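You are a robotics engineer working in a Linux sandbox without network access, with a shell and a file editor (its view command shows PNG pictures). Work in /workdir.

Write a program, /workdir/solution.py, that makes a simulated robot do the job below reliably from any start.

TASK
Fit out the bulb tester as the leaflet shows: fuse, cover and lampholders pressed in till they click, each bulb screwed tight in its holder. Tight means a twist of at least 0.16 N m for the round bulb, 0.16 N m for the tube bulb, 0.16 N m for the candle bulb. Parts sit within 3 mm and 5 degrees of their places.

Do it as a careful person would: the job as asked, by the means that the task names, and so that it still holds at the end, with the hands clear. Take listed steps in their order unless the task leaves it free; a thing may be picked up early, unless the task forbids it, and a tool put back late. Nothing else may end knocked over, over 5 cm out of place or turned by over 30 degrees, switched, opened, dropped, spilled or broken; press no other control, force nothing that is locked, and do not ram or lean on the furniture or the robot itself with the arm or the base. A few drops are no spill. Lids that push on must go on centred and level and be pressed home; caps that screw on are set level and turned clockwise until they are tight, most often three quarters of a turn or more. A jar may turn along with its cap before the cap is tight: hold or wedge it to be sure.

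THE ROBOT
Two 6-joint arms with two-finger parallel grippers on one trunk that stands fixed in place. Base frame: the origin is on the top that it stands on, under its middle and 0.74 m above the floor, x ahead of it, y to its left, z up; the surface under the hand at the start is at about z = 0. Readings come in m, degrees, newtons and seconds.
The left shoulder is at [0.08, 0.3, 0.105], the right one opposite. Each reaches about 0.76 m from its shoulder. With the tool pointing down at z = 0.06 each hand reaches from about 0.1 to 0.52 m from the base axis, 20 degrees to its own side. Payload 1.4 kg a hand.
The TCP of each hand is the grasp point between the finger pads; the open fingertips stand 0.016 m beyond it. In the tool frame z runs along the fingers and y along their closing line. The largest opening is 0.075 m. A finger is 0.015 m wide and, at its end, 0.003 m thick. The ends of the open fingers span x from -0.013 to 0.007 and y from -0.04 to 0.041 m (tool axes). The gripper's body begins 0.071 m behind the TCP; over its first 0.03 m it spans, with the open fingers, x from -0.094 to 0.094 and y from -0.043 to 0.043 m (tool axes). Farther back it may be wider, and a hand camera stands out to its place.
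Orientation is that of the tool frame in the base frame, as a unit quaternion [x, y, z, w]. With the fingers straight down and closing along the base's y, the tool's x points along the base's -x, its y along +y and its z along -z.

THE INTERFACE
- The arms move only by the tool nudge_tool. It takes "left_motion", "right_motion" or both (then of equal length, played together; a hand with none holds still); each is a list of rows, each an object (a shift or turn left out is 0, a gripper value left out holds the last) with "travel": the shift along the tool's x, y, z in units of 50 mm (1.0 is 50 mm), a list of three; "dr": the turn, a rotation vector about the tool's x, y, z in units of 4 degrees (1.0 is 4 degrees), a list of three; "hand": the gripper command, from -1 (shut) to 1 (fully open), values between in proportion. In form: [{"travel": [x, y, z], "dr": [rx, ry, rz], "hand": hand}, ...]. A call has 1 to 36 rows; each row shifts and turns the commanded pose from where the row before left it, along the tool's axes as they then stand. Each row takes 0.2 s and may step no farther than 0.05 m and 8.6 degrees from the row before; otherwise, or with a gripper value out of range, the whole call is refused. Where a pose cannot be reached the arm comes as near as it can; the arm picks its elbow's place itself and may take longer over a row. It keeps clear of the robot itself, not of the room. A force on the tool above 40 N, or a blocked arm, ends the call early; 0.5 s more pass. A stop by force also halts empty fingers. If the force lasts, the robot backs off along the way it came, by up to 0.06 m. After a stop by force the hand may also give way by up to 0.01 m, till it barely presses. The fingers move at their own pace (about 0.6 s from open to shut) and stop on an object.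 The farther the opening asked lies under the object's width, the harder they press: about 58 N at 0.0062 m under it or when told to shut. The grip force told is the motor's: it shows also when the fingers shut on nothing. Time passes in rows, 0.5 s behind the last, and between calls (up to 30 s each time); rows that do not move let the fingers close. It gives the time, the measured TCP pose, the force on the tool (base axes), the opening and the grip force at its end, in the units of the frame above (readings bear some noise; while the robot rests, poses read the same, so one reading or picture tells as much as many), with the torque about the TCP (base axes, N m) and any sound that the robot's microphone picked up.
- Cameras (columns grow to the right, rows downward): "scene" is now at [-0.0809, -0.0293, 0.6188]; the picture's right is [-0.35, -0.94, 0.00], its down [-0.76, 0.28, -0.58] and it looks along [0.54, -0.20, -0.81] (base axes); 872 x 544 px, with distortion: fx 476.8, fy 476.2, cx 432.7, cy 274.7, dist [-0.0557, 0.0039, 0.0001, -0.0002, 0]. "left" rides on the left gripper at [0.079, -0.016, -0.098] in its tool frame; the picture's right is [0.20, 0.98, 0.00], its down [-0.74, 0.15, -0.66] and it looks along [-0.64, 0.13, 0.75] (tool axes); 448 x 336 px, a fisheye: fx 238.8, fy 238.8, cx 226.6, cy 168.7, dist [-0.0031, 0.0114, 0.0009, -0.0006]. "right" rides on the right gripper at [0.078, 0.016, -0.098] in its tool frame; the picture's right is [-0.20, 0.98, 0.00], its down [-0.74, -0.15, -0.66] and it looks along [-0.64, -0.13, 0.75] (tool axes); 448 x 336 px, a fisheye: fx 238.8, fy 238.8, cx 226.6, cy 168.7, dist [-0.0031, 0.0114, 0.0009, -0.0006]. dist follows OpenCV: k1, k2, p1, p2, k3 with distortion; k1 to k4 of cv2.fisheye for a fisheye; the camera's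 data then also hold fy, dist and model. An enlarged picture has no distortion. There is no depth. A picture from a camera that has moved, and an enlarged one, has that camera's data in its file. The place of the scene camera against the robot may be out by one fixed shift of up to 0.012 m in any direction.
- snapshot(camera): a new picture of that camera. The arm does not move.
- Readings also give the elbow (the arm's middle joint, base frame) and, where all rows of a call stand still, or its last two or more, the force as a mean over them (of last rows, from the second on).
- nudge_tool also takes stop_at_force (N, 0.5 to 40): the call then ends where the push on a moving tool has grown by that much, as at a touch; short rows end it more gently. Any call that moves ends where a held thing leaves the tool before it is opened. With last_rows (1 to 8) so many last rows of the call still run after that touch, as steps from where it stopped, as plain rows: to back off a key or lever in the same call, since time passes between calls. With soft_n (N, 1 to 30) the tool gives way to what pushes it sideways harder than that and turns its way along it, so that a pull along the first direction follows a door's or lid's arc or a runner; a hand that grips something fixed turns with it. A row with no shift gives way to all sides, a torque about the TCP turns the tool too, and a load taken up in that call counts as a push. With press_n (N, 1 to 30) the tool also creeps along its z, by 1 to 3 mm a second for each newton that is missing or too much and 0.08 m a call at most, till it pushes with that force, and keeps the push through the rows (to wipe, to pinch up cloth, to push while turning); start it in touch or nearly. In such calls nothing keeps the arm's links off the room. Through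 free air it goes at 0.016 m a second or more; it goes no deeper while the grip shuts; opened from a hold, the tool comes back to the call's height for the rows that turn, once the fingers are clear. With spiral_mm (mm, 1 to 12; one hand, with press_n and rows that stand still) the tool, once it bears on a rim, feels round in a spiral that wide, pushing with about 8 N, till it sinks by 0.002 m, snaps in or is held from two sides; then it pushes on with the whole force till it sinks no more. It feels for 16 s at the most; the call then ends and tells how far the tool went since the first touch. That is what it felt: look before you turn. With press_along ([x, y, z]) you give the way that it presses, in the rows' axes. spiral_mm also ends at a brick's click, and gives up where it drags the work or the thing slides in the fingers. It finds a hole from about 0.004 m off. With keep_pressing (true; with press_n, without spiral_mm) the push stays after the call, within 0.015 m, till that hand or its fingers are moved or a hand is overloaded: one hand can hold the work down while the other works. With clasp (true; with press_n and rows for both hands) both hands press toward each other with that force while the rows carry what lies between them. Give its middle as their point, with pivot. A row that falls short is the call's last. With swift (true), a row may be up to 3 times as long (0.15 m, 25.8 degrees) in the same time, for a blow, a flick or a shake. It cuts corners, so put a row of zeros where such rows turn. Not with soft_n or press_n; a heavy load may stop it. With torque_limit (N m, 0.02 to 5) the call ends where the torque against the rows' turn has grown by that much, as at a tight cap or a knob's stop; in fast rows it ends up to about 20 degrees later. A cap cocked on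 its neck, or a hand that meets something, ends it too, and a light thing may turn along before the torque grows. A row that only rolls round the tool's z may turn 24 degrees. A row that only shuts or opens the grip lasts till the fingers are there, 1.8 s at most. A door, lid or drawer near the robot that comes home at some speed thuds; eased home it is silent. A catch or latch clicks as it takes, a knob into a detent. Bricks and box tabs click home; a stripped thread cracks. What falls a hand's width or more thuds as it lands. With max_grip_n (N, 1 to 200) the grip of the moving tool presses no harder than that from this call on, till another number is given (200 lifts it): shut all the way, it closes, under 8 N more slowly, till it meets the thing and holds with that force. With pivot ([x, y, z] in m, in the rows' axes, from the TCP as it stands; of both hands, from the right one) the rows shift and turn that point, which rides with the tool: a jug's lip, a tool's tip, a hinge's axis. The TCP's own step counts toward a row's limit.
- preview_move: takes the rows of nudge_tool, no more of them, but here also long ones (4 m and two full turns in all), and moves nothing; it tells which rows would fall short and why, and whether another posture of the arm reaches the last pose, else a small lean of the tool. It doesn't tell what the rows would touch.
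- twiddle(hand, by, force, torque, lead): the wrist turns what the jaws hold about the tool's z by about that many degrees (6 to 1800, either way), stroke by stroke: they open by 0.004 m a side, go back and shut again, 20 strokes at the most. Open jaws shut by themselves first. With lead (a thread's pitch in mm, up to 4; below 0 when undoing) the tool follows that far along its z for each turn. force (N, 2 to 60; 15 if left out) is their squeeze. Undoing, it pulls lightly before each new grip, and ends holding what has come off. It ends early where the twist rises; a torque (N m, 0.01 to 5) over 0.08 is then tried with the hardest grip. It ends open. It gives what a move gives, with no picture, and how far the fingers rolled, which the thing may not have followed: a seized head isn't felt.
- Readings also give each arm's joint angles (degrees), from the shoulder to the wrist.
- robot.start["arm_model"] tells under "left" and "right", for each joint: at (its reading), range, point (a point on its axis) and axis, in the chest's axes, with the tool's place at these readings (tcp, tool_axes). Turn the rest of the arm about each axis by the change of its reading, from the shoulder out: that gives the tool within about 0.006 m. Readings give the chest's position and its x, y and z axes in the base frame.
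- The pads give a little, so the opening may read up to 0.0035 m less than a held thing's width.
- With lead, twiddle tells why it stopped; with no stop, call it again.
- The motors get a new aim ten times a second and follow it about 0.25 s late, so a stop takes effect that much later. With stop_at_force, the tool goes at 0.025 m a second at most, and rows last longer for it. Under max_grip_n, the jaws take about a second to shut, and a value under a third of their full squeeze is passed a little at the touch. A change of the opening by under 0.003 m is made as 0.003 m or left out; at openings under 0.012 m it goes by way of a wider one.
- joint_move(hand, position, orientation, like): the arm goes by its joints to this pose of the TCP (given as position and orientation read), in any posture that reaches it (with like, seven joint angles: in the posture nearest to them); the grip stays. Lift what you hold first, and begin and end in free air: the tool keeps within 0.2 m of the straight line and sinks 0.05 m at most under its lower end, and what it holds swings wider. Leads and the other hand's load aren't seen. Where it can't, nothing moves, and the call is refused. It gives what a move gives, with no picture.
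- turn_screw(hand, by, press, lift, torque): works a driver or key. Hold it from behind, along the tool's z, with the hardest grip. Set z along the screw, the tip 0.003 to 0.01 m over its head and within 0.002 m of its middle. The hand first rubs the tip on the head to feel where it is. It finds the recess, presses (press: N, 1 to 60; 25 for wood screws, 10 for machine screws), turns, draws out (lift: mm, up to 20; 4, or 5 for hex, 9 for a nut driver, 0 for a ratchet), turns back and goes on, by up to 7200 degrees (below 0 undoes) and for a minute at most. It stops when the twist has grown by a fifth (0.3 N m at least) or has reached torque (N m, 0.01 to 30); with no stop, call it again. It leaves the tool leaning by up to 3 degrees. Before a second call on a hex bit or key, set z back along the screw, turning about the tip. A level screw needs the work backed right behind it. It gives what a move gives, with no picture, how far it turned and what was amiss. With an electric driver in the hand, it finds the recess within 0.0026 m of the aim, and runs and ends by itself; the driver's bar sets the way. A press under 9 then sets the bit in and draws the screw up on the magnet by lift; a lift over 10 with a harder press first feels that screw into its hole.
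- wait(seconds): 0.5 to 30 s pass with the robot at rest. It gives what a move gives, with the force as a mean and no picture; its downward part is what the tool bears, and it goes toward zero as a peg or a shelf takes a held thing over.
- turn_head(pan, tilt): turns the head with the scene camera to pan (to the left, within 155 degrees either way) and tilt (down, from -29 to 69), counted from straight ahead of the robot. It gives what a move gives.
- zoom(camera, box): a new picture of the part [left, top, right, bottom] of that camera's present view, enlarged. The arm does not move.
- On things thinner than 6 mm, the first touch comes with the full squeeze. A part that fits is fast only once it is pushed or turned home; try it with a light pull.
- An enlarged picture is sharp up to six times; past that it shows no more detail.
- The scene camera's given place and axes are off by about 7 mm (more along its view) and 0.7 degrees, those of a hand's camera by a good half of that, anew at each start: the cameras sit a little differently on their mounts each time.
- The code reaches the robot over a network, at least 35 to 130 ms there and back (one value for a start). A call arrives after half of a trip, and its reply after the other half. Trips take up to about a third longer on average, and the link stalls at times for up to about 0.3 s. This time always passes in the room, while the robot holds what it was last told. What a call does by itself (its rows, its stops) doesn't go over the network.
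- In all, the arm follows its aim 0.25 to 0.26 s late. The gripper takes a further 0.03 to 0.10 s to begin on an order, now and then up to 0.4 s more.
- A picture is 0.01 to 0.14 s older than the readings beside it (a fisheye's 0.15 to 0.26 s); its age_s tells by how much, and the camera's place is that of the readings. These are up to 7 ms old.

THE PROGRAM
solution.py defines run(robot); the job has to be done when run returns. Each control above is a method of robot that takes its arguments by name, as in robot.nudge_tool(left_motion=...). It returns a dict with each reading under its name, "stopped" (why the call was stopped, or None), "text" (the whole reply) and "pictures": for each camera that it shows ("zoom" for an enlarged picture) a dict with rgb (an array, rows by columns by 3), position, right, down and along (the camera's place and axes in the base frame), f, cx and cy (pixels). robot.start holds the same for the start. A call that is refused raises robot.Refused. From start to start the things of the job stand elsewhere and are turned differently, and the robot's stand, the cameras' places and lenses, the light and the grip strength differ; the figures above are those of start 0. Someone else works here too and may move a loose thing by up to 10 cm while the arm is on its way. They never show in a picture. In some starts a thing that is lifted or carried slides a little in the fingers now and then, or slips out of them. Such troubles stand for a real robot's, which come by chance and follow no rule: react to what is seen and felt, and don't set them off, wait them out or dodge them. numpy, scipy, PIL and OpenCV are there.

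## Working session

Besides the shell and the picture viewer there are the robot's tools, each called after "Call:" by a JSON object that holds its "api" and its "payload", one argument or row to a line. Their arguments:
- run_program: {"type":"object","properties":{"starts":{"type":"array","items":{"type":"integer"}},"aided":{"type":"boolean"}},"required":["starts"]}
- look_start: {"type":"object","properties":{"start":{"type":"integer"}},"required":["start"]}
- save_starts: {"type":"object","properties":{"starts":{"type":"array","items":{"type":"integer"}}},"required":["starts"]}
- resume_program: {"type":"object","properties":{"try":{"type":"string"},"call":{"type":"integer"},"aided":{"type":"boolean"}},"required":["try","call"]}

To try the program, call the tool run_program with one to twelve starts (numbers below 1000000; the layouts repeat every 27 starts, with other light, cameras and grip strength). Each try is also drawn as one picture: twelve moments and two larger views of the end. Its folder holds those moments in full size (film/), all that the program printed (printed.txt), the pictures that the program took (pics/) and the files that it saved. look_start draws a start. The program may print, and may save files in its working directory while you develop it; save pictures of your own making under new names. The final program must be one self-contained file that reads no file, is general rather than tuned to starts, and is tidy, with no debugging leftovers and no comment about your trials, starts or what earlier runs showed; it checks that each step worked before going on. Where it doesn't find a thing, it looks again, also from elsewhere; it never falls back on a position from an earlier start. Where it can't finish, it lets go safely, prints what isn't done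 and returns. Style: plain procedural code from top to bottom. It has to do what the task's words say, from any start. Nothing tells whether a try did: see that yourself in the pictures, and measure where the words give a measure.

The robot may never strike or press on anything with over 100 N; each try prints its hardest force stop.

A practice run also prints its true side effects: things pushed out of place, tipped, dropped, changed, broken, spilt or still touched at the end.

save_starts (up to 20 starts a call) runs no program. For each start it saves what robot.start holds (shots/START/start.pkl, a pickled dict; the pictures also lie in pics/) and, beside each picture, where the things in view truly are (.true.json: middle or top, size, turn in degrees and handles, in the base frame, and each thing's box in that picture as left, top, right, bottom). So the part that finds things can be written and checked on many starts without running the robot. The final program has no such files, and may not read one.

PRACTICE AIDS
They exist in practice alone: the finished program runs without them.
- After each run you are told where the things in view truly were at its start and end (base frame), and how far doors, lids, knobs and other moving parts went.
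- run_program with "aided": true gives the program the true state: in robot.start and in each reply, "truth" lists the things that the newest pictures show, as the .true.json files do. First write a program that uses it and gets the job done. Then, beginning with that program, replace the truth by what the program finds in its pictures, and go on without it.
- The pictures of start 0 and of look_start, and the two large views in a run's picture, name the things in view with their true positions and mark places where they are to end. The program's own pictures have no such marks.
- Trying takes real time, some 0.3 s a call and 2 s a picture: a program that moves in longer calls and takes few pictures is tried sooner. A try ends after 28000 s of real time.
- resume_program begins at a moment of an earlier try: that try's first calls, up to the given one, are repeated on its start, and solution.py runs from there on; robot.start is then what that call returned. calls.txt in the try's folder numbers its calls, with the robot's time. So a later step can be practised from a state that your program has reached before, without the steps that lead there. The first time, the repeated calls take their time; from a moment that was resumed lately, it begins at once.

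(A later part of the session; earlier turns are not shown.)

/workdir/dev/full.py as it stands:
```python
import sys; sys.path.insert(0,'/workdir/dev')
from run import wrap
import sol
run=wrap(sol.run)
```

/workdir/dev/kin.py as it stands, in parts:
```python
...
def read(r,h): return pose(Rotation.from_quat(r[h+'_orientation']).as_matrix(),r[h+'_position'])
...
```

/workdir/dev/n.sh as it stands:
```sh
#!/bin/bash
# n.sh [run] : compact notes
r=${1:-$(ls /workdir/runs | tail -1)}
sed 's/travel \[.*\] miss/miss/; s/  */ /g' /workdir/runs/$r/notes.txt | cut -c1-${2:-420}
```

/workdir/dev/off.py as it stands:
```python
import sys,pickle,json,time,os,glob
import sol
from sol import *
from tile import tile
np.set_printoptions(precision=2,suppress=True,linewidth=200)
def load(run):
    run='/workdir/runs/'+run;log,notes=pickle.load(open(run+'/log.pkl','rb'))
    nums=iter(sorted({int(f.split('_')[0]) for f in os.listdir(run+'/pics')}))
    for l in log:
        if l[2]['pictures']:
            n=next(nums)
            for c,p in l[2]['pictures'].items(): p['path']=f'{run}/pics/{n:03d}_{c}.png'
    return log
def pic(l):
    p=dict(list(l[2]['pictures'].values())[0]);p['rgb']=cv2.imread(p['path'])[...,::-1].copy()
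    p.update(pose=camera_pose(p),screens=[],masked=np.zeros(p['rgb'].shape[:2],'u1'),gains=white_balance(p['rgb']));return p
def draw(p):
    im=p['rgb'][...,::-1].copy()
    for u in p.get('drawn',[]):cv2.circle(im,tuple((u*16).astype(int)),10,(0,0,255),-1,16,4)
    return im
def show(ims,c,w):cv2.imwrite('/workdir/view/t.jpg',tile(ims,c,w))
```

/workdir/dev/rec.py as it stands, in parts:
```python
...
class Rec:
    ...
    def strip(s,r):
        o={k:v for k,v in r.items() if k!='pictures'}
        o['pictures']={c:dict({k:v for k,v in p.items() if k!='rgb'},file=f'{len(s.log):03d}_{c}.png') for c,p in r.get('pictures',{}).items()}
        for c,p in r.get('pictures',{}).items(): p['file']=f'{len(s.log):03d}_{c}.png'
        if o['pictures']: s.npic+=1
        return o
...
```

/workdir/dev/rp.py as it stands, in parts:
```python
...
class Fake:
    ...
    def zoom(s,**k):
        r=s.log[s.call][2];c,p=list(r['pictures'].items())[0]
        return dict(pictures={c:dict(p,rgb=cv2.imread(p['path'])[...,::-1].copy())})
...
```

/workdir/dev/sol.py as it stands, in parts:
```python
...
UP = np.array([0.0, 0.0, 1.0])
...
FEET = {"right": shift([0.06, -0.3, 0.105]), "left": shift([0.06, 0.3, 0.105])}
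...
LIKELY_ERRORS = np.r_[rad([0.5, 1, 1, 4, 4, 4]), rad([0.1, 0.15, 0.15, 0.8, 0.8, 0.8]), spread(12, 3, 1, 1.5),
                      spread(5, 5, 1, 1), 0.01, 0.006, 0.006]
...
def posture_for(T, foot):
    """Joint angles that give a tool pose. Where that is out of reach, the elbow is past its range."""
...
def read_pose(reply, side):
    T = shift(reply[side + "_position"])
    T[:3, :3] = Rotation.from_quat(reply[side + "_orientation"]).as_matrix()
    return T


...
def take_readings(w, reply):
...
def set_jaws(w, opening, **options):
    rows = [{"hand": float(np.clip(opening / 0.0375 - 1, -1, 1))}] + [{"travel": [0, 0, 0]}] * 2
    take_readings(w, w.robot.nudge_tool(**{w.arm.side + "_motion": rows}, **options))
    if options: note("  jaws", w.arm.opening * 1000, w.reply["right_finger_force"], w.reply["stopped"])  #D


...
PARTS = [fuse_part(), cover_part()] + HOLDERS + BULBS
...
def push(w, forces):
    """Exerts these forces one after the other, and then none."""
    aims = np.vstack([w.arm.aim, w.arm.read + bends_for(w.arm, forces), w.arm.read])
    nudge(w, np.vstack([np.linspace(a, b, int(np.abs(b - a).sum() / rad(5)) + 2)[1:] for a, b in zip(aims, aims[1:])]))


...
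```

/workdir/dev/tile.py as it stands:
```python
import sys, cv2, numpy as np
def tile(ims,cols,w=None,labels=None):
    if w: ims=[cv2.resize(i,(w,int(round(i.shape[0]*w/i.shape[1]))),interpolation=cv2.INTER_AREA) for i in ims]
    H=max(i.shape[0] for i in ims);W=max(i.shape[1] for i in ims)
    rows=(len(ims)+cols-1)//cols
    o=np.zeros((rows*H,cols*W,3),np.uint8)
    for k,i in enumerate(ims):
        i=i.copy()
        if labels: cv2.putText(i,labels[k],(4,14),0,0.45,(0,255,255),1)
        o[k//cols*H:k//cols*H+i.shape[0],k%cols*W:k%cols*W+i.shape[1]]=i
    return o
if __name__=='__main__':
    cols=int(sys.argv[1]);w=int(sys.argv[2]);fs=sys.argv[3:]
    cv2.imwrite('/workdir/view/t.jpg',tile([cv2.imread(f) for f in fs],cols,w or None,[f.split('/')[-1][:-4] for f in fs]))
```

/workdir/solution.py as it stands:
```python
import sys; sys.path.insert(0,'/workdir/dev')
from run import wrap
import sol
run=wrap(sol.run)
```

```bash
cd /workdir/dev; cat > build.py <<'E'
import glob,sys
src='\n\n\n'.join(open(f).read().strip('\n') for f in sorted(glob.glob('/workdir/src/*.py')))+'\n'
open('/workdir/dev/sol.py','w').write(src)
open('/workdir/dev/final.py','w').write(''.join(l for l in src.splitlines(True) if not l.rstrip().endswith('#D')).rstrip()+'\n')
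E
python build.py; OMP_NUM_THREADS=1 python -c "import final"; cp final.py ../solution.py; mkdir -p versions; cp final.py versions/final_031.py; wc ../solution.py
```

```text
 1820 11226 87585 ../solution.py
```

Call:
{"api": "run_program", "payload": {
  "starts": [48,35,27,28,30,33,42,46,34,39,41,49]
}}

```text
start 48: the program ran to its end; ended at 980 s after 515 calls; force stops 0; side effects: none; picture: runs/031_start48/film.png
truly, at the start (base frame, m): white lampholder middle [0.189, 0.124, 0.022], turned -153.0 degrees; round bulb middle [0.624, -0.26, 0.019], turned -31.0 degrees; black lampholder middle [0.253, 0.008, 0.022], turned -46.0 degrees; tube bulb middle [0.305, -0.381, 0.014], turned -167.0 degrees; brown lampholder middle [0.182, -0.2, 0.015], turned 80.0 degrees; candle bulb middle [0.331, -0.272, 0.017], turned -131.0 degrees; fuse cover middle [0.231, -0.316, 0.014], turned -120.0 degrees; fuse cradle middle [0.566, -0.396, 0.012], turned -45.0 degrees; bulb block middle [0.509, -0.467, 0.012], turned -45.0 degrees; leaflet middle [0.675, -0.009, 0.133], turned -55.0 degrees
truly, at the end (base frame, m): white lampholder middle [0.293, -0.096, 0.05], turned 134.0 degrees; round bulb middle [0.293, -0.096, 0.095], turned 28.0 degrees; black lampholder middle [0.354, -0.155, 0.05], turned -46.0 degrees; tube bulb middle [0.353, -0.155, 0.101], turned 44.0 degrees; brown lampholder middle [0.41, -0.212, 0.05], turned -137.0 degrees; candle bulb middle [0.411, -0.211, 0.105], turned 43.0 degrees; fuse cover middle [0.467, -0.269, 0.05], turned 135.0 degrees
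The tester is fitted out.

start 35: the program ran to its end; ended at 993 s after 512 calls; force stops 0; side effects: none; picture: runs/031_start35/film.png
truly, at the start (base frame, m): white lampholder middle [0.339, -0.226, 0.022], turned -58.0 degrees; round bulb middle [0.225, -0.36, 0.019], turned 173.0 degrees; black lampholder middle [0.161, -0.044, 0.022], turned 178.0 degrees; tube bulb middle [0.475, -0.523, 0.014], turned -76.0 degrees; brown lampholder middle [0.233, 0.141, 0.015], turned 65.0 degrees; candle bulb middle [0.17, -0.21, 0.017], turned 154.0 degrees; cartridge fuse middle [0.348, -0.307, 0.005], turned -63.0 degrees; fuse cover middle [0.197, -0.109, 0.014], turned 59.0 degrees; bulb block middle [0.509, -0.396, 0.012], turned -45.0 degrees; fuse cradle middle [0.566, -0.325, 0.012], turned -45.0 degrees; leaflet middle [0.608, -0.019, 0.133], turned -50.0 degrees
truly, at the end (base frame, m): white lampholder middle [0.293, -0.025, 0.051], turned -46.0 degrees; round bulb middle [0.292, -0.024, 0.096], turned 60.0 degrees; black lampholder middle [0.354, -0.085, 0.05], turned 43.0 degrees; tube bulb middle [0.353, -0.085, 0.101], turned 59.0 degrees; brown lampholder middle [0.41, -0.141, 0.05], turned -137.0 degrees; candle bulb middle [0.41, -0.141, 0.105], turned 84.0 degrees; fuse cover middle [0.467, -0.198, 0.05], turned -45.0 degrees
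The tester is fitted out.

start 27: the program ran to its end; ended at 1137 s after 595 calls; force stops 0; side effects: none; picture: runs/031_start27/film.png
truly, at the start (base frame, m): white lampholder middle [0.186, -0.195, 0.022], turned 150.0 degrees; round bulb middle [0.193, -0.315, 0.019], turned 84.0 degrees; black lampholder middle [0.19, 0.208, 0.022], turned -124.0 degrees; tube bulb middle [0.279, -0.678, 0.014], turned -126.0 degrees; brown lampholder middle [0.432, -0.157, 0.015], turned 127.0 degrees; candle bulb middle [0.373, -0.403, 0.019], turned -73.0 degrees; cartridge fuse middle [0.323, -0.588, 0.005], turned 110.0 degrees; fuse cover middle [0.159, -0.031, 0.014], turned -29.0 degrees; fuse cradle middle [0.32, -0.48, 0.012], turned -90.0 degrees; leaflet middle [0.622, -0.145, 0.133], turned -83.0 degrees; bulb block middle [0.23, -0.49, 0.012], turned -90.0 degrees
truly, at the end (base frame, m): white lampholder middle [0.34, -0.075, 0.05], turned 179.0 degrees; round bulb middle [0.34, -0.075, 0.095], turned 88.0 degrees; black lampholder middle [0.34, -0.16, 0.05], turned 178.0 degrees; tube bulb middle [0.34, -0.16, 0.101], turned -46.0 degrees; brown lampholder middle [0.34, -0.24, 0.05], turned 88.0 degrees; candle bulb middle [0.34, -0.239, 0.105], turned 13.0 degrees; fuse cover middle [0.34, -0.32, 0.05], turned 90.0 degrees
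Setback: the fuse cover is not where it was
Setback: the arm did not arrive
The tester is fitted out.

start 28: the program ran to its end; ended at 892 s after 463 calls; force stops 0; side effects: none; picture: runs/031_start28/film.png
truly, at the start (base frame, m): white lampholder middle [0.17, 0.028, 0.022], turned -130.0 degrees; round bulb middle [0.372, -0.554, 0.019], turned -106.0 degrees; black lampholder middle [0.18, 0.107, 0.022], turned 114.0 degrees; tube bulb middle [0.536, -0.475, 0.052], turned 88.0 degrees; brown lampholder middle [0.189, -0.055, 0.015], turned -93.0 degrees; candle bulb middle [0.332, -0.419, 0.017], turned 106.0 degrees; cartridge fuse middle [0.267, -0.307, 0.005], turned 133.0 degrees; fuse cover middle [0.211, -0.222, 0.014], turned 107.0 degrees; leaflet middle [0.507, 0.065, 0.133], turned -51.0 degrees; bulb block middle [0.492, -0.428, 0.012], turned -43.0 degrees; fuse cradle middle [0.566, -0.396, 0.012], turned -45.0 degrees
truly, at the end (base frame, m): white lampholder middle [0.293, -0.095, 0.05], turned -136.0 degrees; round bulb middle [0.293, -0.095, 0.095], turned 58.0 degrees; black lampholder middle [0.353, -0.156, 0.05], turned -47.0 degrees; tube bulb middle [0.353, -0.156, 0.101], turned -45.0 degrees; brown lampholder middle [0.41, -0.212, 0.05], turned 133.0 degrees; candle bulb middle [0.41, -0.212, 0.105], turned 57.0 degrees; fuse cover middle [0.467, -0.269, 0.05], turned -45.0 degrees
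The tester is fitted out.

start 30: the program ran to its end; ended at 1129 s after 589 calls; force stops 0; side effects: none; picture: runs/031_start30/film.png
truly, at the start (base frame, m): white lampholder middle [0.163, -0.132, 0.022], turned -95.0 degrees; round bulb middle [0.414, -0.422, 0.019], turned -96.0 degrees; black lampholder middle [0.217, 0.153, 0.022], turned -98.0 degrees; tube bulb middle [0.636, -0.525, 0.014], turned 6.0 degrees; brown lampholder middle [0.271, -0.216, 0.015], turned 3.0 degrees; candle bulb middle [0.349, -0.309, 0.017], turned -53.0 degrees; cartridge fuse middle [0.344, -0.186, 0.005], turned 85.0 degrees; fuse cover middle [0.122, -0.011, 0.014], turned 35.0 degrees; bulb block middle [0.509, -0.396, 0.012], turned -45.0 degrees; fuse cradle middle [0.566, -0.325, 0.012], turned -45.0 degrees; leaflet middle [0.547, -0.031, 0.133], turned -43.0 degrees
truly, at the end (base frame, m): white lampholder middle [0.293, -0.025, 0.05], turned -46.0 degrees; round bulb middle [0.293, -0.025, 0.095], turned -23.0 degrees; black lampholder middle [0.354, -0.085, 0.05], turned -137.0 degrees; tube bulb middle [0.354, -0.085, 0.101], turned 59.0 degrees; brown lampholder middle [0.41, -0.141, 0.05], turned -137.0 degrees; candle bulb middle [0.41, -0.141, 0.104], turned 30.0 degrees; fuse cover middle [0.467, -0.198, 0.05], turned -45.0 degrees
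Setback: the white lampholder is not where it was
The tester is fitted out.

start 33: the program ran to its end; ended at 959 s after 504 calls; force stops 0; side effects: none; picture: runs/031_start33/film.png
truly, at the start (base frame, m): white lampholder middle [0.21, -0.184, 0.022], turned 138.0 degrees; round bulb middle [0.405, -0.55, 0.019], turned -106.0 degrees; black lampholder middle [0.149, -0.084, 0.022], turned -10.0 degrees; tube bulb middle [0.686, -0.541, 0.014], turned 21.0 degrees; brown lampholder middle [0.1, 0.049, 0.015], turned 142.0 degrees; candle bulb middle [0.261, -0.311, 0.017], turned -42.0 degrees; cartridge fuse middle [0.354, -0.283, 0.005], turned -73.0 degrees; fuse cover middle [0.199, -0.016, 0.014], turned 9.0 degrees; fuse cradle middle [0.566, -0.396, 0.012], turned -45.0 degrees; bulb block middle [0.509, -0.467, 0.012], turned -45.0 degrees; leaflet middle [0.467, 0.079, 0.133], turned -41.0 degrees
truly, at the end (base frame, m): white lampholder middle [0.293, -0.095, 0.051], turned 134.0 degrees; round bulb middle [0.292, -0.095, 0.096], turned 89.0 degrees; black lampholder middle [0.353, -0.156, 0.05], turned -47.0 degrees; tube bulb middle [0.353, -0.155, 0.101], turned -16.0 degrees; brown lampholder middle [0.41, -0.212, 0.05], turned -137.0 degrees; candle bulb middle [0.409, -0.212, 0.105], turned 135.0 degrees; fuse cover middle [0.467, -0.269, 0.05], turned -45.0 degrees
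The tester is fitted out.

start 42: the program ran to its end; ended at 978 s after 515 calls; force stops 0; side effects: none; picture: runs/031_start42/film.png
truly, at the start (base frame, m): white lampholder middle [0.297, -0.2, 0.022], turned -56.0 degrees; round bulb middle [0.765, -0.378, 0.019], turned -127.0 degrees; black lampholder middle [0.205, -0.031, 0.022], turned -102.0 degrees; tube bulb middle [0.371, -0.276, 0.014], turned 82.0 degrees; brown lampholder middle [0.476, 0.02, 0.015], turned -50.0 degrees; candle bulb middle [0.246, -0.283, 0.017], turned 171.0 degrees; cartridge fuse middle [0.657, -0.525, 0.005], turned 160.0 degrees; fuse cover middle [0.133, -0.113, 0.014], turned -131.0 degrees; bulb block middle [0.544, -0.431, 0.012], turned -45.0 degrees; fuse cradle middle [0.601, -0.361, 0.012], turned -45.0 degrees; leaflet middle [0.698, 0.056, 0.133], turned -48.0 degrees
truly, at the end (base frame, m): white lampholder middle [0.329, -0.06, 0.05], turned -46.0 degrees; round bulb middle [0.328, -0.061, 0.095], turned -148.0 degrees; black lampholder middle [0.389, -0.12, 0.05], turned -136.0 degrees; tube bulb middle [0.388, -0.119, 0.101], turned 42.0 degrees; brown lampholder middle [0.446, -0.177, 0.05], turned -137.0 degrees; candle bulb middle [0.446, -0.177, 0.104], turned 58.0 degrees; fuse cover middle [0.502, -0.233, 0.05], turned 135.0 degrees
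The tester is fitted out.

start 46: the program ran to its end; ended at 1094 s after 553 calls; force stops 0; side effects: none; picture: runs/031_start46/film.png
truly, at the start (base frame, m): white lampholder middle [0.205, -0.335, 0.022], turned 46.0 degrees; round bulb middle [0.378, -0.281, 0.04], turned -81.0 degrees; black lampholder middle [0.139, 0.19, 0.022], turned -84.0 degrees; tube bulb middle [0.562, -0.26, 0.014], turned 32.0 degrees; brown lampholder middle [0.179, -0.177, 0.015], turned 132.0 degrees; candle bulb middle [0.424, -0.341, 0.017], turned -110.0 degrees; cartridge fuse middle [0.701, -0.311, 0.005], turned -140.0 degrees; fuse cover middle [0.044, -0.079, 0.014], turned 40.0 degrees; bulb block middle [0.509, -0.467, 0.012], turned -45.0 degrees; fuse cradle middle [0.668, -0.349, 0.012], turned -7.0 degrees; leaflet middle [0.577, -0.028, 0.133], turned -35.0 degrees
truly, at the end (base frame, m): white lampholder middle [0.293, -0.096, 0.05], turned 134.0 degrees; round bulb middle [0.293, -0.096, 0.095], turned 118.0 degrees; black lampholder middle [0.353, -0.156, 0.05], turned -136.0 degrees; tube bulb middle [0.353, -0.156, 0.101], turned 88.0 degrees; brown lampholder middle [0.41, -0.212, 0.05], turned -137.0 degrees; candle bulb middle [0.41, -0.212, 0.104], turned 57.0 degrees; fuse cover middle [0.467, -0.269, 0.05], turned -45.0 degrees
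The tester is fitted out.

start 34: the program ran to its end; ended at 1039 s after 556 calls; force stops 0; side effects: none; picture: runs/031_start34/film.png
truly, at the start (base frame, m): white lampholder middle [0.256, 0.029, 0.022], turned -33.0 degrees; round bulb middle [0.717, -0.492, 0.019], turned 58.0 degrees; black lampholder middle [0.329, -0.234, 0.022], turned -149.0 degrees; tube bulb middle [0.5, -0.549, 0.014], turned -130.0 degrees; brown lampholder middle [0.099, 0.015, 0.015], turned 116.0 degrees; candle bulb middle [0.77, -0.38, 0.017], turned 35.0 degrees; cartridge fuse middle [0.636, -0.325, 0.005], turned -63.0 degrees; fuse cover middle [0.254, -0.144, 0.014], turned -135.0 degrees; leaflet middle [0.53, 0.082, 0.133], turned -59.0 degrees; bulb block middle [0.544, -0.431, 0.012], turned -45.0 degrees; fuse cradle middle [0.587, -0.352, 0.012], turned -51.0 degrees
truly, at the end (base frame, m): white lampholder middle [0.329, -0.06, 0.05], turned -46.0 degrees; round bulb middle [0.329, -0.06, 0.095], turned -1.0 degrees; black lampholder middle [0.389, -0.12, 0.05], turned -137.0 degrees; tube bulb middle [0.389, -0.12, 0.101], turned 58.0 degrees; brown lampholder middle [0.445, -0.177, 0.05], turned -137.0 degrees; candle bulb middle [0.445, -0.177, 0.105], turned -4.0 degrees; cartridge fuse middle [0.502, -0.233, 0.052], turned 135.0 degrees; fuse cover middle [0.502, -0.233, 0.05], turned 134.0 degrees
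The tester is fitted out.

start 39: the program ran to its end; ended at 952 s after 501 calls; force stops 0; side effects: none; picture: runs/031_start39/film.png
truly, at the start (base frame, m): white lampholder middle [0.233, -0.331, 0.022], turned 29.0 degrees; round bulb middle [0.471, -0.212, 0.019], turned -82.0 degrees; black lampholder middle [0.241, -0.241, 0.022], turned -5.0 degrees; tube bulb middle [0.398, -0.288, 0.014], turned -70.0 degrees; brown lampholder middle [0.067, -0.145, 0.015], turned -18.0 degrees; candle bulb middle [0.585, -0.286, 0.017], turned -100.0 degrees; cartridge fuse middle [0.681, -0.137, 0.005], turned -99.0 degrees; leaflet middle [0.402, 0.154, 0.133], turned 13.0 degrees; bulb block middle [0.64, -0.22, 0.012], turned 0.0 degrees; fuse cradle middle [0.63, -0.13, 0.012], turned 0.0 degrees
truly, at the end (base frame, m): white lampholder middle [0.225, -0.11, 0.051], turned 89.0 degrees; round bulb middle [0.223, -0.11, 0.096], turned 73.0 degrees; black lampholder middle [0.31, -0.11, 0.05], turned -2.0 degrees; tube bulb middle [0.31, -0.11, 0.101], turned 90.0 degrees; brown lampholder middle [0.39, -0.11, 0.05], turned -92.0 degrees; candle bulb middle [0.39, -0.109, 0.104], turned 88.0 degrees; fuse cover middle [0.47, -0.11, 0.05], turned 180.0 degrees
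The tester is fitted out.

start 41: the program ran to its end; ended at 963 s after 497 calls; force stops 0; side effects: none; picture: runs/031_start41/film.png
truly, at the start (base frame, m): white lampholder middle [0.189, 0.027, 0.022], turned -15.0 degrees; round bulb middle [0.412, -0.361, 0.019], turned 4.0 degrees; black lampholder middle [0.153, -0.218, 0.022], turned -76.0 degrees; tube bulb middle [0.295, -0.512, 0.014], turned -112.0 degrees; brown lampholder middle [0.176, -0.148, 0.015], turned -63.0 degrees; candle bulb middle [0.428, -0.628, 0.017], turned 52.0 degrees; cartridge fuse middle [0.545, -0.368, 0.005], turned -118.0 degrees; fuse cover middle [0.313, -0.351, 0.014], turned 27.0 degrees; bulb block middle [0.509, -0.467, 0.012], turned -45.0 degrees; fuse cradle middle [0.593, -0.385, 0.012], turned -59.0 degrees; leaflet middle [0.636, -0.1, 0.133], turned -29.0 degrees
truly, at the end (base frame, m): white lampholder middle [0.293, -0.095, 0.05], turned -46.0 degrees; round bulb middle [0.293, -0.095, 0.096], turned 29.0 degrees; black lampholder middle [0.353, -0.155, 0.05], turned -46.0 degrees; tube bulb middle [0.353, -0.155, 0.101], turned -3.0 degrees; brown lampholder middle [0.41, -0.212, 0.05], turned -137.0 degrees; candle bulb middle [0.41, -0.211, 0.105], turned 26.0 degrees; fuse cover middle [0.467, -0.269, 0.05], turned -45.0 degrees
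Setback: the cartridge fuse is not where it was
The tester is fitted out.

start 49: the program ran to its end; ended at 954 s after 524 calls; force stops 0; side effects: none; picture: runs/031_start49/film.png
truly, at the start (base frame, m): white lampholder middle [0.165, -0.256, 0.022], turned 78.0 degrees; round bulb middle [0.302, -0.502, 0.019], turned -73.0 degrees; black lampholder middle [0.157, -0.164, 0.022], turned 118.0 degrees; tube bulb middle [0.327, -0.368, 0.014], turned -42.0 degrees; brown lampholder middle [0.119, 0.05, 0.015], turned -160.0 degrees; candle bulb middle [0.682, -0.264, 0.017], turned 47.0 degrees; fuse cover middle [0.075, -0.089, 0.014], turned 95.0 degrees; fuse cradle middle [0.558, -0.389, 0.012], turned -53.0 degrees; bulb block middle [0.509, -0.467, 0.012], turned -45.0 degrees; leaflet middle [0.54, 0.069, 0.133], turned -55.0 degrees
truly, at the end (base frame, m): white lampholder middle [0.293, -0.095, 0.05], turned 44.0 degrees; round bulb middle [0.293, -0.095, 0.095], turned 58.0 degrees; black lampholder middle [0.353, -0.155, 0.05], turned 134.0 degrees; tube bulb middle [0.353, -0.155, 0.101], turned 74.0 degrees; brown lampholder middle [0.41, -0.212, 0.05], turned -137.0 degrees; candle bulb middle [0.41, -0.211, 0.105], turned 56.0 degrees; fuse cover middle [0.467, -0.269, 0.05], turned 135.0 degrees
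The tester is fitted out.
```

View /workdir/runs/031_start39/film.png

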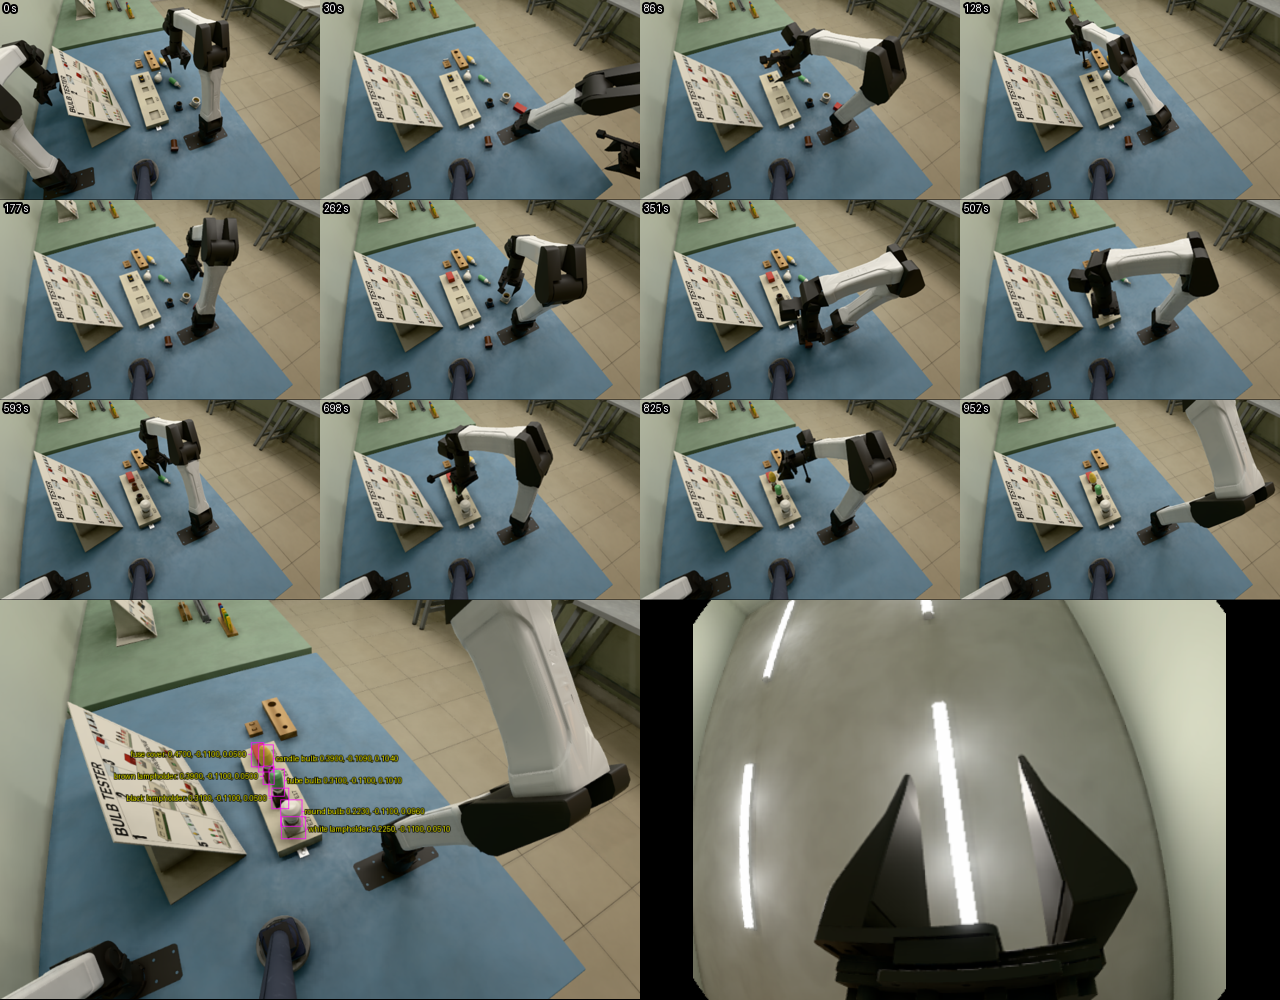

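```bash
cd /workdir/dev; cat > t16.py <<'E'
from off import *
for run in sorted(glob.glob('/workdir/runs/0'+sys.argv[1]+'_*')):
    log=load(os.path.basename(run));t={}
    for l in log:
        for x in l[2].get('truth') or []: t[x['name']]=x
    print(run[-11:],[(n[:3],t[n]['tilt'],round(t[n]['centre'][2]*1000)) for n in [p.name for p in PARTS]])
print(t['white lampholder'],t['round bulb'])
E
python t16.py 30;python t16.py 29
```

```text
030_start12 [('car', 75, 52), ('fus', 0, 50), ('whi', 0, 50), ('bla', 1, 50), ('bro', 1, 50), ('rou', 0, 95), ('tub', 1, 101), ('can', 1, 105)]
030_start17 [('car', 2, 52), ('fus', 0, 50), ('whi', 1, 50), ('bla', 0, 50), ('bro', 1, 50), ('rou', 1, 95), ('tub', 0, 101), ('can', 1, 105)]
030_start18 [('car', 6, 52), ('fus', 0, 50), ('whi', 1, 50), ('bla', 1, 50), ('bro', 0, 50), ('rou', 1, 95), ('tub', 1, 101), ('can', 0, 104)]
/030_start2 [('car', 2, 52), ('fus', 0, 50), ('whi', 0, 50), ('bla', 1, 50), ('bro', 1, 50), ('rou', 0, 95), ('tub', 1, 101), ('can', 1, 105)]
030_start20 [('car', 2, 52), ('fus', 0, 50), ('whi', 0, 50), ('bla', 1, 50), ('bro', 1, 50), ('rou', 0, 95), ('tub', 1, 101), ('can', 1, 105)]
030_start21 [('car', 23, 52), ('fus', 0, 50), ('whi', 1, 50), ('bla', 1, 50), ('bro', 2, 51), ('rou', 79, 43), ('tub', 90, 14), ('can', 82, 17)]
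030_start22 [('car', 4, 52), ('fus', 0, 50), ('whi', 0, 50), ('bla', 1, 50), ('bro', 1, 50), ('rou', 0, 95), ('tub', 1, 101), ('can', 1, 105)]
030_start23 [('car', 22, 52), ('fus', 0, 50), ('whi', 1, 50), ('bla', 1, 50), ('bro', 0, 50), ('rou', 1, 95), ('tub', 1, 101), ('can', 0, 105)]
030_start24 [('car', 25, 52), ('fus', 0, 50), ('whi', 1, 50), ('bla', 0, 50), ('bro', 0, 50), ('rou', 1, 95), ('tub', 0, 101), ('can', 0, 104)]
030_start25 [('car', 80, 52), ('fus', 0, 50), ('whi', 0, 50), ('bla', 1, 50), ('bro', 1, 50), ('rou', 0, 95), ('tub', 1, 101), ('can', 1, 105)]
030_start26 [('car', 7, 52), ('fus', 0, 50), ('whi', 1, 50), ('bla', 0, 50), ('bro', 1, 50), ('rou', 1, 95), ('tub', 0, 101), ('can', 1, 105)]
/030_start9 [('car', 83, 52), ('fus', 0, 50), ('whi', 1, 50), ('bla', 0, 50), ('bro', 1, 50), ('rou', 1, 96), ('tub', 0, 101), ('can', 1, 105)]
{'name': 'white lampholder', 'centre': [0.34, -0.175, 0.05], 'size': [0.044, 0.044, 0.044], 'yaw': -91.0, 'tilt': 1, 'foot_top_z': [0.028, 0.073]} {'name': 'round bulb', 'centre': [0.339, -0.174, 0.096], 'size': [0.047, 0.047, 0.08], 'yaw': -65.0, 'tilt': 1, 'foot_top_z': [0.055, 0.136]}
/029_start0 [('car', 4, 52), ('fus', 0, 50), ('whi', 1, 51), ('bla', 1, 50), ('bro', 1, 50), ('rou', 1, 96), ('tub', 1, 101), ('can', 1, 105)]
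029_start10 [('car', 19, 52), ('fus', 0, 50), ('whi', 1, 50), ('bla', 1, 50), ('bro', 1, 50), ('rou', 1, 96), ('tub', 1, 101), ('can', 1, 105)]
029_start11 [('car', 9, 52), ('fus', 0, 50), ('whi', 1, 50), ('bla', 0, 50), ('bro', 1, 50), ('rou', 1, 95), ('tub', 0, 101), ('can', 1, 105)]
029_start12 [('car', 103, 5), ('fus', 0, 14), ('whi', 0, 22), ('bla', 0, 22), ('bro', 94, 15), ('rou', 79, 19), ('tub', 90, 14), ('can', 82, 17)]
029_start13 [('car', 1, 52), ('fus', 0, 50), ('whi', 0, 50), ('bla', 0, 50), ('bro', 0, 50), ('rou', 0, 95), ('tub', 0, 101), ('can', 0, 104)]
029_start14 [('car', 99, 52), ('fus', 0, 50), ('whi', 1, 50), ('bla', 0, 50), ('bro', 1, 50), ('rou', 1, 95), ('tub', 0, 101), ('can', 1, 105)]
029_start19 [('car', 66, 52), ('fus', 0, 50), ('whi', 0, 50), ('bla', 1, 50), ('bro', 0, 50), ('rou', 0, 95), ('tub', 1, 101), ('can', 0, 104)]
029_start22 [('car', 29, 13), ('fus', 0, 14), ('whi', 0, 22), ('bla', 0, 22), ('bro', 94, 15), ('rou', 79, 19), ('tub', 90, 14), ('can', 82, 17)]
/029_start4 [('car', 8, 52), ('fus', 0, 50), ('whi', 1, 50), ('bla', 1, 50), ('bro', 1, 50), ('rou', 1, 95), ('tub', 1, 101), ('can', 1, 105)]
/029_start5 [('car', 0, 52), ('fus', 0, 50), ('whi', 1, 50), ('bla', 1, 50), ('bro', 0, 50), ('rou', 1, 96), ('tub', 1, 101), ('can', 0, 104)]
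/029_start7 [('car', 7, 52), ('fus', 0, 50), ('whi', 1, 50), ('bla', 0, 50), ('bro', 1, 50), ('rou', 1, 95), ('tub', 0, 101), ('can', 1, 105)]
/029_start9 [('car', 81, 5), ('fus', 0, 14), ('whi', 0, 22), ('bla', 0, 22), ('bro', 94, 15), ('rou', 79, 19), ('tub', 89, 14), ('can', 82, 17)]
{'name': 'white lampholder', 'centre': [0.17, -0.234, 0.022], 'size': [0.044, 0.044, 0.044], 'yaw': -133.0, 'tilt': 0, 'foot_top_z': [0.0, 0.044]} {'name': 'round bulb', 'centre': [0.221, -0.759, 0.019], 'size': [0.047, 0.047, 0.08], 'yaw': -97.0, 'tilt': 79, 'foot_top_z': [-0.016, 0.055]}
```

```bash
cd /workdir/dev; for b in round tube candle; do echo $b; grep -ah -B1 "DONE $b" ../runs/0{29,30}*/notes.txt | grep "bulb at" | sed 's/.*bulb at//; s/  */ /g' | tr '\n' ';'; echo; done; ./n.sh 030_start9 230 | grep -B32 "DONE round"
```

```text
round
 [-0.13 -0.69 0.51] 1.31 0.938 60; [-0.45 0.35 0.24] 0.734 0.944 68; [ 0.26 -0.74 0.26] 1.73 1 65; [-0.09 0.23 -0.37] 0.788 1 64; [-1.23 1.04 -0.1 ] 0.825 0.986 68; [-0.21 -0.21 0.21] 0.65 0.984 63; [-1.3 0.32 -0.4 ] 0.539 1 76; [-0. -2.06 0.45] 2.14 0.985 64; [ 0.12 -0.87 0.35] 1.34 1 64; [-1.74 -0.08 0.9 ] 1.12 1 70; [-0. -0.61 -0.07] 2 1 65; [-0.5 -0.74 -0.16] 1.18 1 66; [ 0.66 -0.38 0.24] 0.567 0.984 63; [ 0.48 -0.31 -0.24] 1.35 0.984 63; [-0.2 -0.29 -0.1 ] 0.528 1 64; [-0.18 -0.29 0.17] 1.22 0.985 65; [ 0.35 -0.25 0.3 ] 1.7 0.985 64; [ 0.17 -0.59 0.09] 0.937 0.984 63; [-0.11 -0.31 0.38] 1.25 0.984 63; [-0.31 -1.09 0.26] 1.47 1 64;
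tube
 [ 0.31 0.61 -0.55] 0.914 0.966 143; [-0.01 -0.25 -1.17] 1.58 0.987 149; [ 0.26 0.26 -0.18] 0.176 0.809 271; [ 0.25 -0.27 -0.89] 1.09 0.953 142; [ 0.41 -0.28 -0.3 ] 0.872 0.981 155; [-0.11 0.12 0.62] 1.11 0.914 288; [-0.2 -0.11 -0.61] 2.41 0.966 144; [ 0.29 0.66 -1.32] 1.25 0.966 144; [ 0.37 -0.19 -0.34] 1.01 0.988 169; [ 0.42 -0.14 0.39] 1.36 0.962 153; [ 0.22 -0.28 -0.47] 1.27 0.993 144; [-0.05 -0.33 -0.46] 1.4 0.973 143; [-0.03 -0.18 -0.34] 1.24 0.986 143; [0.13 0.06 0.26] 0.878 0.939 184; [-0.18 -0.16 -0.52] 2.01 0.938 150; [ 0.1 -0.34 -0.53] 1.67 0.959 141; [-0.03 -0.06 0.16] 0.678 0.921 292; [ 0.32 -0.39 -0.34] 1.81 0.966 143; [ 0.03 -0.27 -0.13] 1.12 0.973 144; [-0. -0.15 0.37] 0.838 0.95 226;
candle
 [0.24 0.27 0.66] 0.435 0.869 205; [0.14 0.13 0.31] 0.763 0.935 331; [ 0.92 0.39 -0. ] 0.824 0.872 319; [ 0.47 -0.59 -0.14] 0.592 0.964 185; [0.05 0.02 0.38] 1.02 0.957 332; [ 0.26 0.08 -0.13] 0.385 0.871 318; [ 0.06 -0.19 0.13] 1.52 0.985 134; [-0.64 0.2 0.77] 0.388 0.955 234; [ 0.61 0.18 -0.58] 1.05 0.952 339; [-0.26 -0.15 0.28] 0.415 0.992 237; [0.16 0.55 0.38] 0.426 0.825 293; [ 0.25 -0.08 0.19] 0.748 1 133; [ 0.24 -0.07 0.23] 0.955 0.984 123; [0.14 0.53 0.37] 1.91 0.948 127; [ 0.85 0.04 -0.13] 0.942 0.861 315; [0.09 0.02 0.37] 0.845 0.993 149; [ 0.07 -0.07 -0.06] 0.48 0.964 349; [-0.25 -0.1 -0.05] 1.27 0.909 321; [-0.29 -0.04 0.4 ] 1.01 0.917 332; [-1.27 0.39 0.83] 0.363 0.922 226;
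[327 577s r794] nudge {'torque_limit': 0.22} F [3.3 0.9 2.7] M [-0.01 0.12 0.09] open 45.4 28.8 []
[328 578s r795] nudge {'torque_limit': 0.22} F [2.9 0.5 3. ] M [-0.05 0.16 0.06] open 45.4 28.8 []
[328 578s r795] screw 240 7.24 False [(0.102, -123.0, 1)]
[331 588s r802] miss [ 0.98 -0.82 2.15] [ 0.47 -0.54 -0.29]
[332 590s r803] miss [ 0.48 0.57 -0.05] [ 0.16 0.01 -0.13]
[333 592s r805] jaws 45.4 29.1 None
[334 602s r815] nudge {'torque_limit': 0.22} F [1.8 1.6 1.4] M [-0.06 -0.07 0.06] open 45.4 29 []
[335 602s r816] nudge {'torque_limit': 0.22} F [0.5 0.6 1.8] M [-0.01 -0.06 0.05] open 45.4 29.5 []
[335 602s r816] screw 480 4.81 False [(0.1, -3.0, 0)]
[338 613s r823] miss [1.66 0.24 1.97] [ 0.29 -0.34 0.56]
[339 615s r824] miss [ 0.82 -0.12 1.53] [ 0.31 -0.27 -0.39]
[340 617s r826] jaws 45.4 28.5 None
[341 628s r838] nudge {'torque_limit': 0.22} F [1.6 0.9 1.8] M [-0.01 0.06 0.06] open 45.4 28.8 []
[342 629s r839] nudge {'torque_limit': 0.22} F [1.2 0.4 0.3] M [0. 0. 0.06] open 45.4 28.9 []
[342 629s r839] screw 720 2.81 False [(0.097, 117.0, 1)]
[345 639s r845] miss [0.51 0.63 1.74] [ 0.17 -0.34 0.2 ]
[346 641s r847] jaws 45.4 27.9 None
[347 650s r855] nudge {'torque_limit': 0.22} F [-0.9 -0.8 -0.4] M [-0.06 0.03 -0.15] open 45.4 27.6 ['stopped in row 27 (right hand): the torque grew by the amount asked; the commanded pose is now the measured one']
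[348 651s r857] miss [-0.03 0.28 -0.07] [ 0.01 0.02 -1.8 ]
[349 653s r858] miss [-0.12 0.03 -0.01] [ 0.16 0.14 -0.5 ]
[350 654s r860] miss [ 0.19 -0.08 0.03] [-0.1 0.09 -0.24]
[351 656s r861] miss [-0.18 0.3 -0.01] [-0.05 -0.16 -0.25]
[352 658s r863] miss [-0.02 -0.16 -0.17] [0.02 0.08 0.04]
[353 659s r864] miss [-0.1 -0.06 0.03] [ 0.06 0.18 -0.11]
[354 661s r866] miss [ 0.32 0.23 -0.09] [ 0. 0.01 -2.25]
[355 663s r868] miss [ 0.37 -0.1 0.11] [-0.13 0.33 -1.26]
[355 663s r868] twists [0.19 0.21 0.32 0.2 0.26 0.34 0.53 0.87]
[355 663s r868] screw 905 1.13 True [(0.096, -65.0, 1)]
[358 672s r874] miss [0.52 0.92 0.46] [ 0.21 -0.23 0.34]
[359 674s r875] miss [-0.9 0.31 2. ] [-0.17 0.14 -0.36]
[360 674s r876] trim 0.926 88 [-0.38 -1.29 -0.38] [ 0.03 -0.08 0.01]
[361 674s r877] bulb at [-0.31 -1.09 0.26] 1.47 1 64
[361 674s r877] DONE round bulb
```

```bash
cd /workdir/dev; awk '$2>545 && $2<600' ../runs/031_start39/calls.txt | tr '\n' ';'
```

```text
319 546.0 s nudge_tool;320 547.3 s nudge_tool;321 554.9 s nudge_tool;322 556.1 s nudge_tool;323 557.9 s nudge_tool;324 565.3 s nudge_tool;325 566.9 s nudge_tool;326 568.5 s nudge_tool;327 570.0 s nudge_tool;328 571.4 s nudge_tool;329 572.8 s nudge_tool;330 579.6 s nudge_tool;331 580.8 s nudge_tool;332 582.7 s nudge_tool;333 582.8 s zoom;334 583.0 s zoom;335 585.0 s nudge_tool;336 592.0 s nudge_tool;337 593.2 s nudge_tool;338 593.2 s snapshot;339 593.5 s zoom;340 596.5 s nudge_tool;341 598.1 s nudge_tool;342 599.3 s nudge_tool;
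```

```bash
cd /workdir/dev; cat > ../solution.py <<'E'
import sys; sys.path.insert(0,'/workdir/dev')
from sol import *
def run(robot):
    r=robot.wait(seconds=0.5)
    arms=[SimpleNamespace(side=s,errors=0*LIKELY_ERRORS,sightings=[],trim=np.eye(4),aim=posture_for(read_pose(r,s),FEET[s])) for s in("right","left")]
    w=SimpleNamespace(robot=robot,arm=arms[0],idle=arms[1],held=None,heard="")
    take_readings(w,r)
    def tr(tag):
        z=robot.zoom(camera="scene",box=[250,150,600,400])
        print(tag,round(w.arm.opening*1000),w.reply['right_force'],[(t['centre'],t['tilt'],t['foot_top_z']) for t in z['truth'] if t['name'] in('round bulb','white lampholder')])
    tr('start')
    set_jaws(w,0.063);tr('open')
    set_jaws(w,0,max_grip_n=32);tr('shut')
    push(w,np.outer([.5,1,1,.5],-8*UP));tr('pushed')
    set_jaws(w,0.063);tr('open')
    robot.wait(seconds=20);tr('later')
E
```

```text
(no output)
```

Call:
{"api": "resume_program", "payload": {
  "try": "031_start39",
  "call": 328,
  "aided": true
}}

```text
start 39: the program ran to its end; ended at 600 s after 12 calls; force stops 0; side effects: none; picture: runs/032_start39/film.png
truly, at the start (base frame, m): white lampholder middle [0.233, -0.331, 0.022], turned 29.0 degrees; round bulb middle [0.471, -0.212, 0.019], turned -82.0 degrees; black lampholder middle [0.241, -0.241, 0.022], turned -5.0 degrees; tube bulb middle [0.398, -0.288, 0.014], turned -70.0 degrees; brown lampholder middle [0.067, -0.145, 0.015], turned -18.0 degrees; candle bulb middle [0.585, -0.286, 0.017], turned -100.0 degrees; cartridge fuse middle [0.681, -0.137, 0.005], turned -99.0 degrees; leaflet middle [0.402, 0.154, 0.133], turned 13.0 degrees; bulb block middle [0.64, -0.22, 0.012], turned 0.0 degrees; fuse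 cradle middle [0.63, -0.13, 0.012], turned 0.0 degrees
truly, at the end (base frame, m): white lampholder middle [0.225, -0.11, 0.051], turned 89.0 degrees; round bulb middle [0.223, -0.11, 0.096], turned 73.0 degrees; black lampholder middle [0.31, -0.11, 0.05], turned 0.0 degrees; tube bulb middle [0.398, -0.288, 0.014], turned -70.0 degrees; brown lampholder middle [0.39, -0.11, 0.05], turned -90.0 degrees; candle bulb middle [0.585, -0.286, 0.017], turned -100.0 degrees; fuse cover middle [0.47, -0.11, 0.05], turned 180.0 degrees; leaflet middle [0.402, 0.154, 0.133], turned 13.0 degrees; bulb block middle [0.64, -0.22, 0.012], turned 0.0 degrees
start 45 [0.6, 1.7, 1.3] [([0.225, -0.11, 0.051], 1, [0.028, 0.073]), ([0.223, -0.11, 0.096], 1, [0.055, 0.137])]
open 63 [0.6, 0.3, 0.1] [([0.225, -0.11, 0.051], 1, [0.028, 0.073]), ([0.223, -0.11, 0.096], 1, [0.055, 0.137])]
shut 45 [-0.5, 0.9, 0.8] [([0.225, -0.11, 0.051], 1, [0.028, 0.073]), ([0.223, -0.11, 0.096], 1, [0.055, 0.137])]
pushed 45 [1.3, 0.7, 0.1] [([0.225, -0.11, 0.051], 1, [0.028, 0.073]), ([0.223, -0.11, 0.096], 1, [0.055, 0.137])]
open 63 [0.6, 0.7, 0.4] [([0.225, -0.11, 0.051], 1, [0.028, 0.073]), ([0.223, -0.11, 0.096], 1, [0.055, 0.137])]
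later 63 [0.6, 0.7, 0.4] [([0.225, -0.11, 0.051], 1, [0.028, 0.073]), ([0.223, -0.11, 0.096], 1, [0.055, 0.137])]
```

```bash
cd /workdir/dev; cp full.py ../solution.py; grep -a "SETBACK" ../runs/0{28,29,30}*/notes.txt | grep -v CRASH | sed 's/..\/runs\///; s/\/notes.txt//' | cut -c1-130 | grep -i "slip\|left the"
```

```text
028_start1:[224 384s r478] SETBACK fit_part the brown lampholder slipped out of the fingers
029_start13:[146 241s r433] SETBACK fit_part the white lampholder slipped out of the fingers
030_start2:[200 329s r545] SETBACK fit_part the brown lampholder slipped out of the fingers
030_start25:[300 495s r715] SETBACK fit_part the arm was stopped: stopped in row 4 (right hand): the held thing left the tool; the
030_start25:[301 496s r716] SETBACK put_away the round bulb slipped out of the fingers
```

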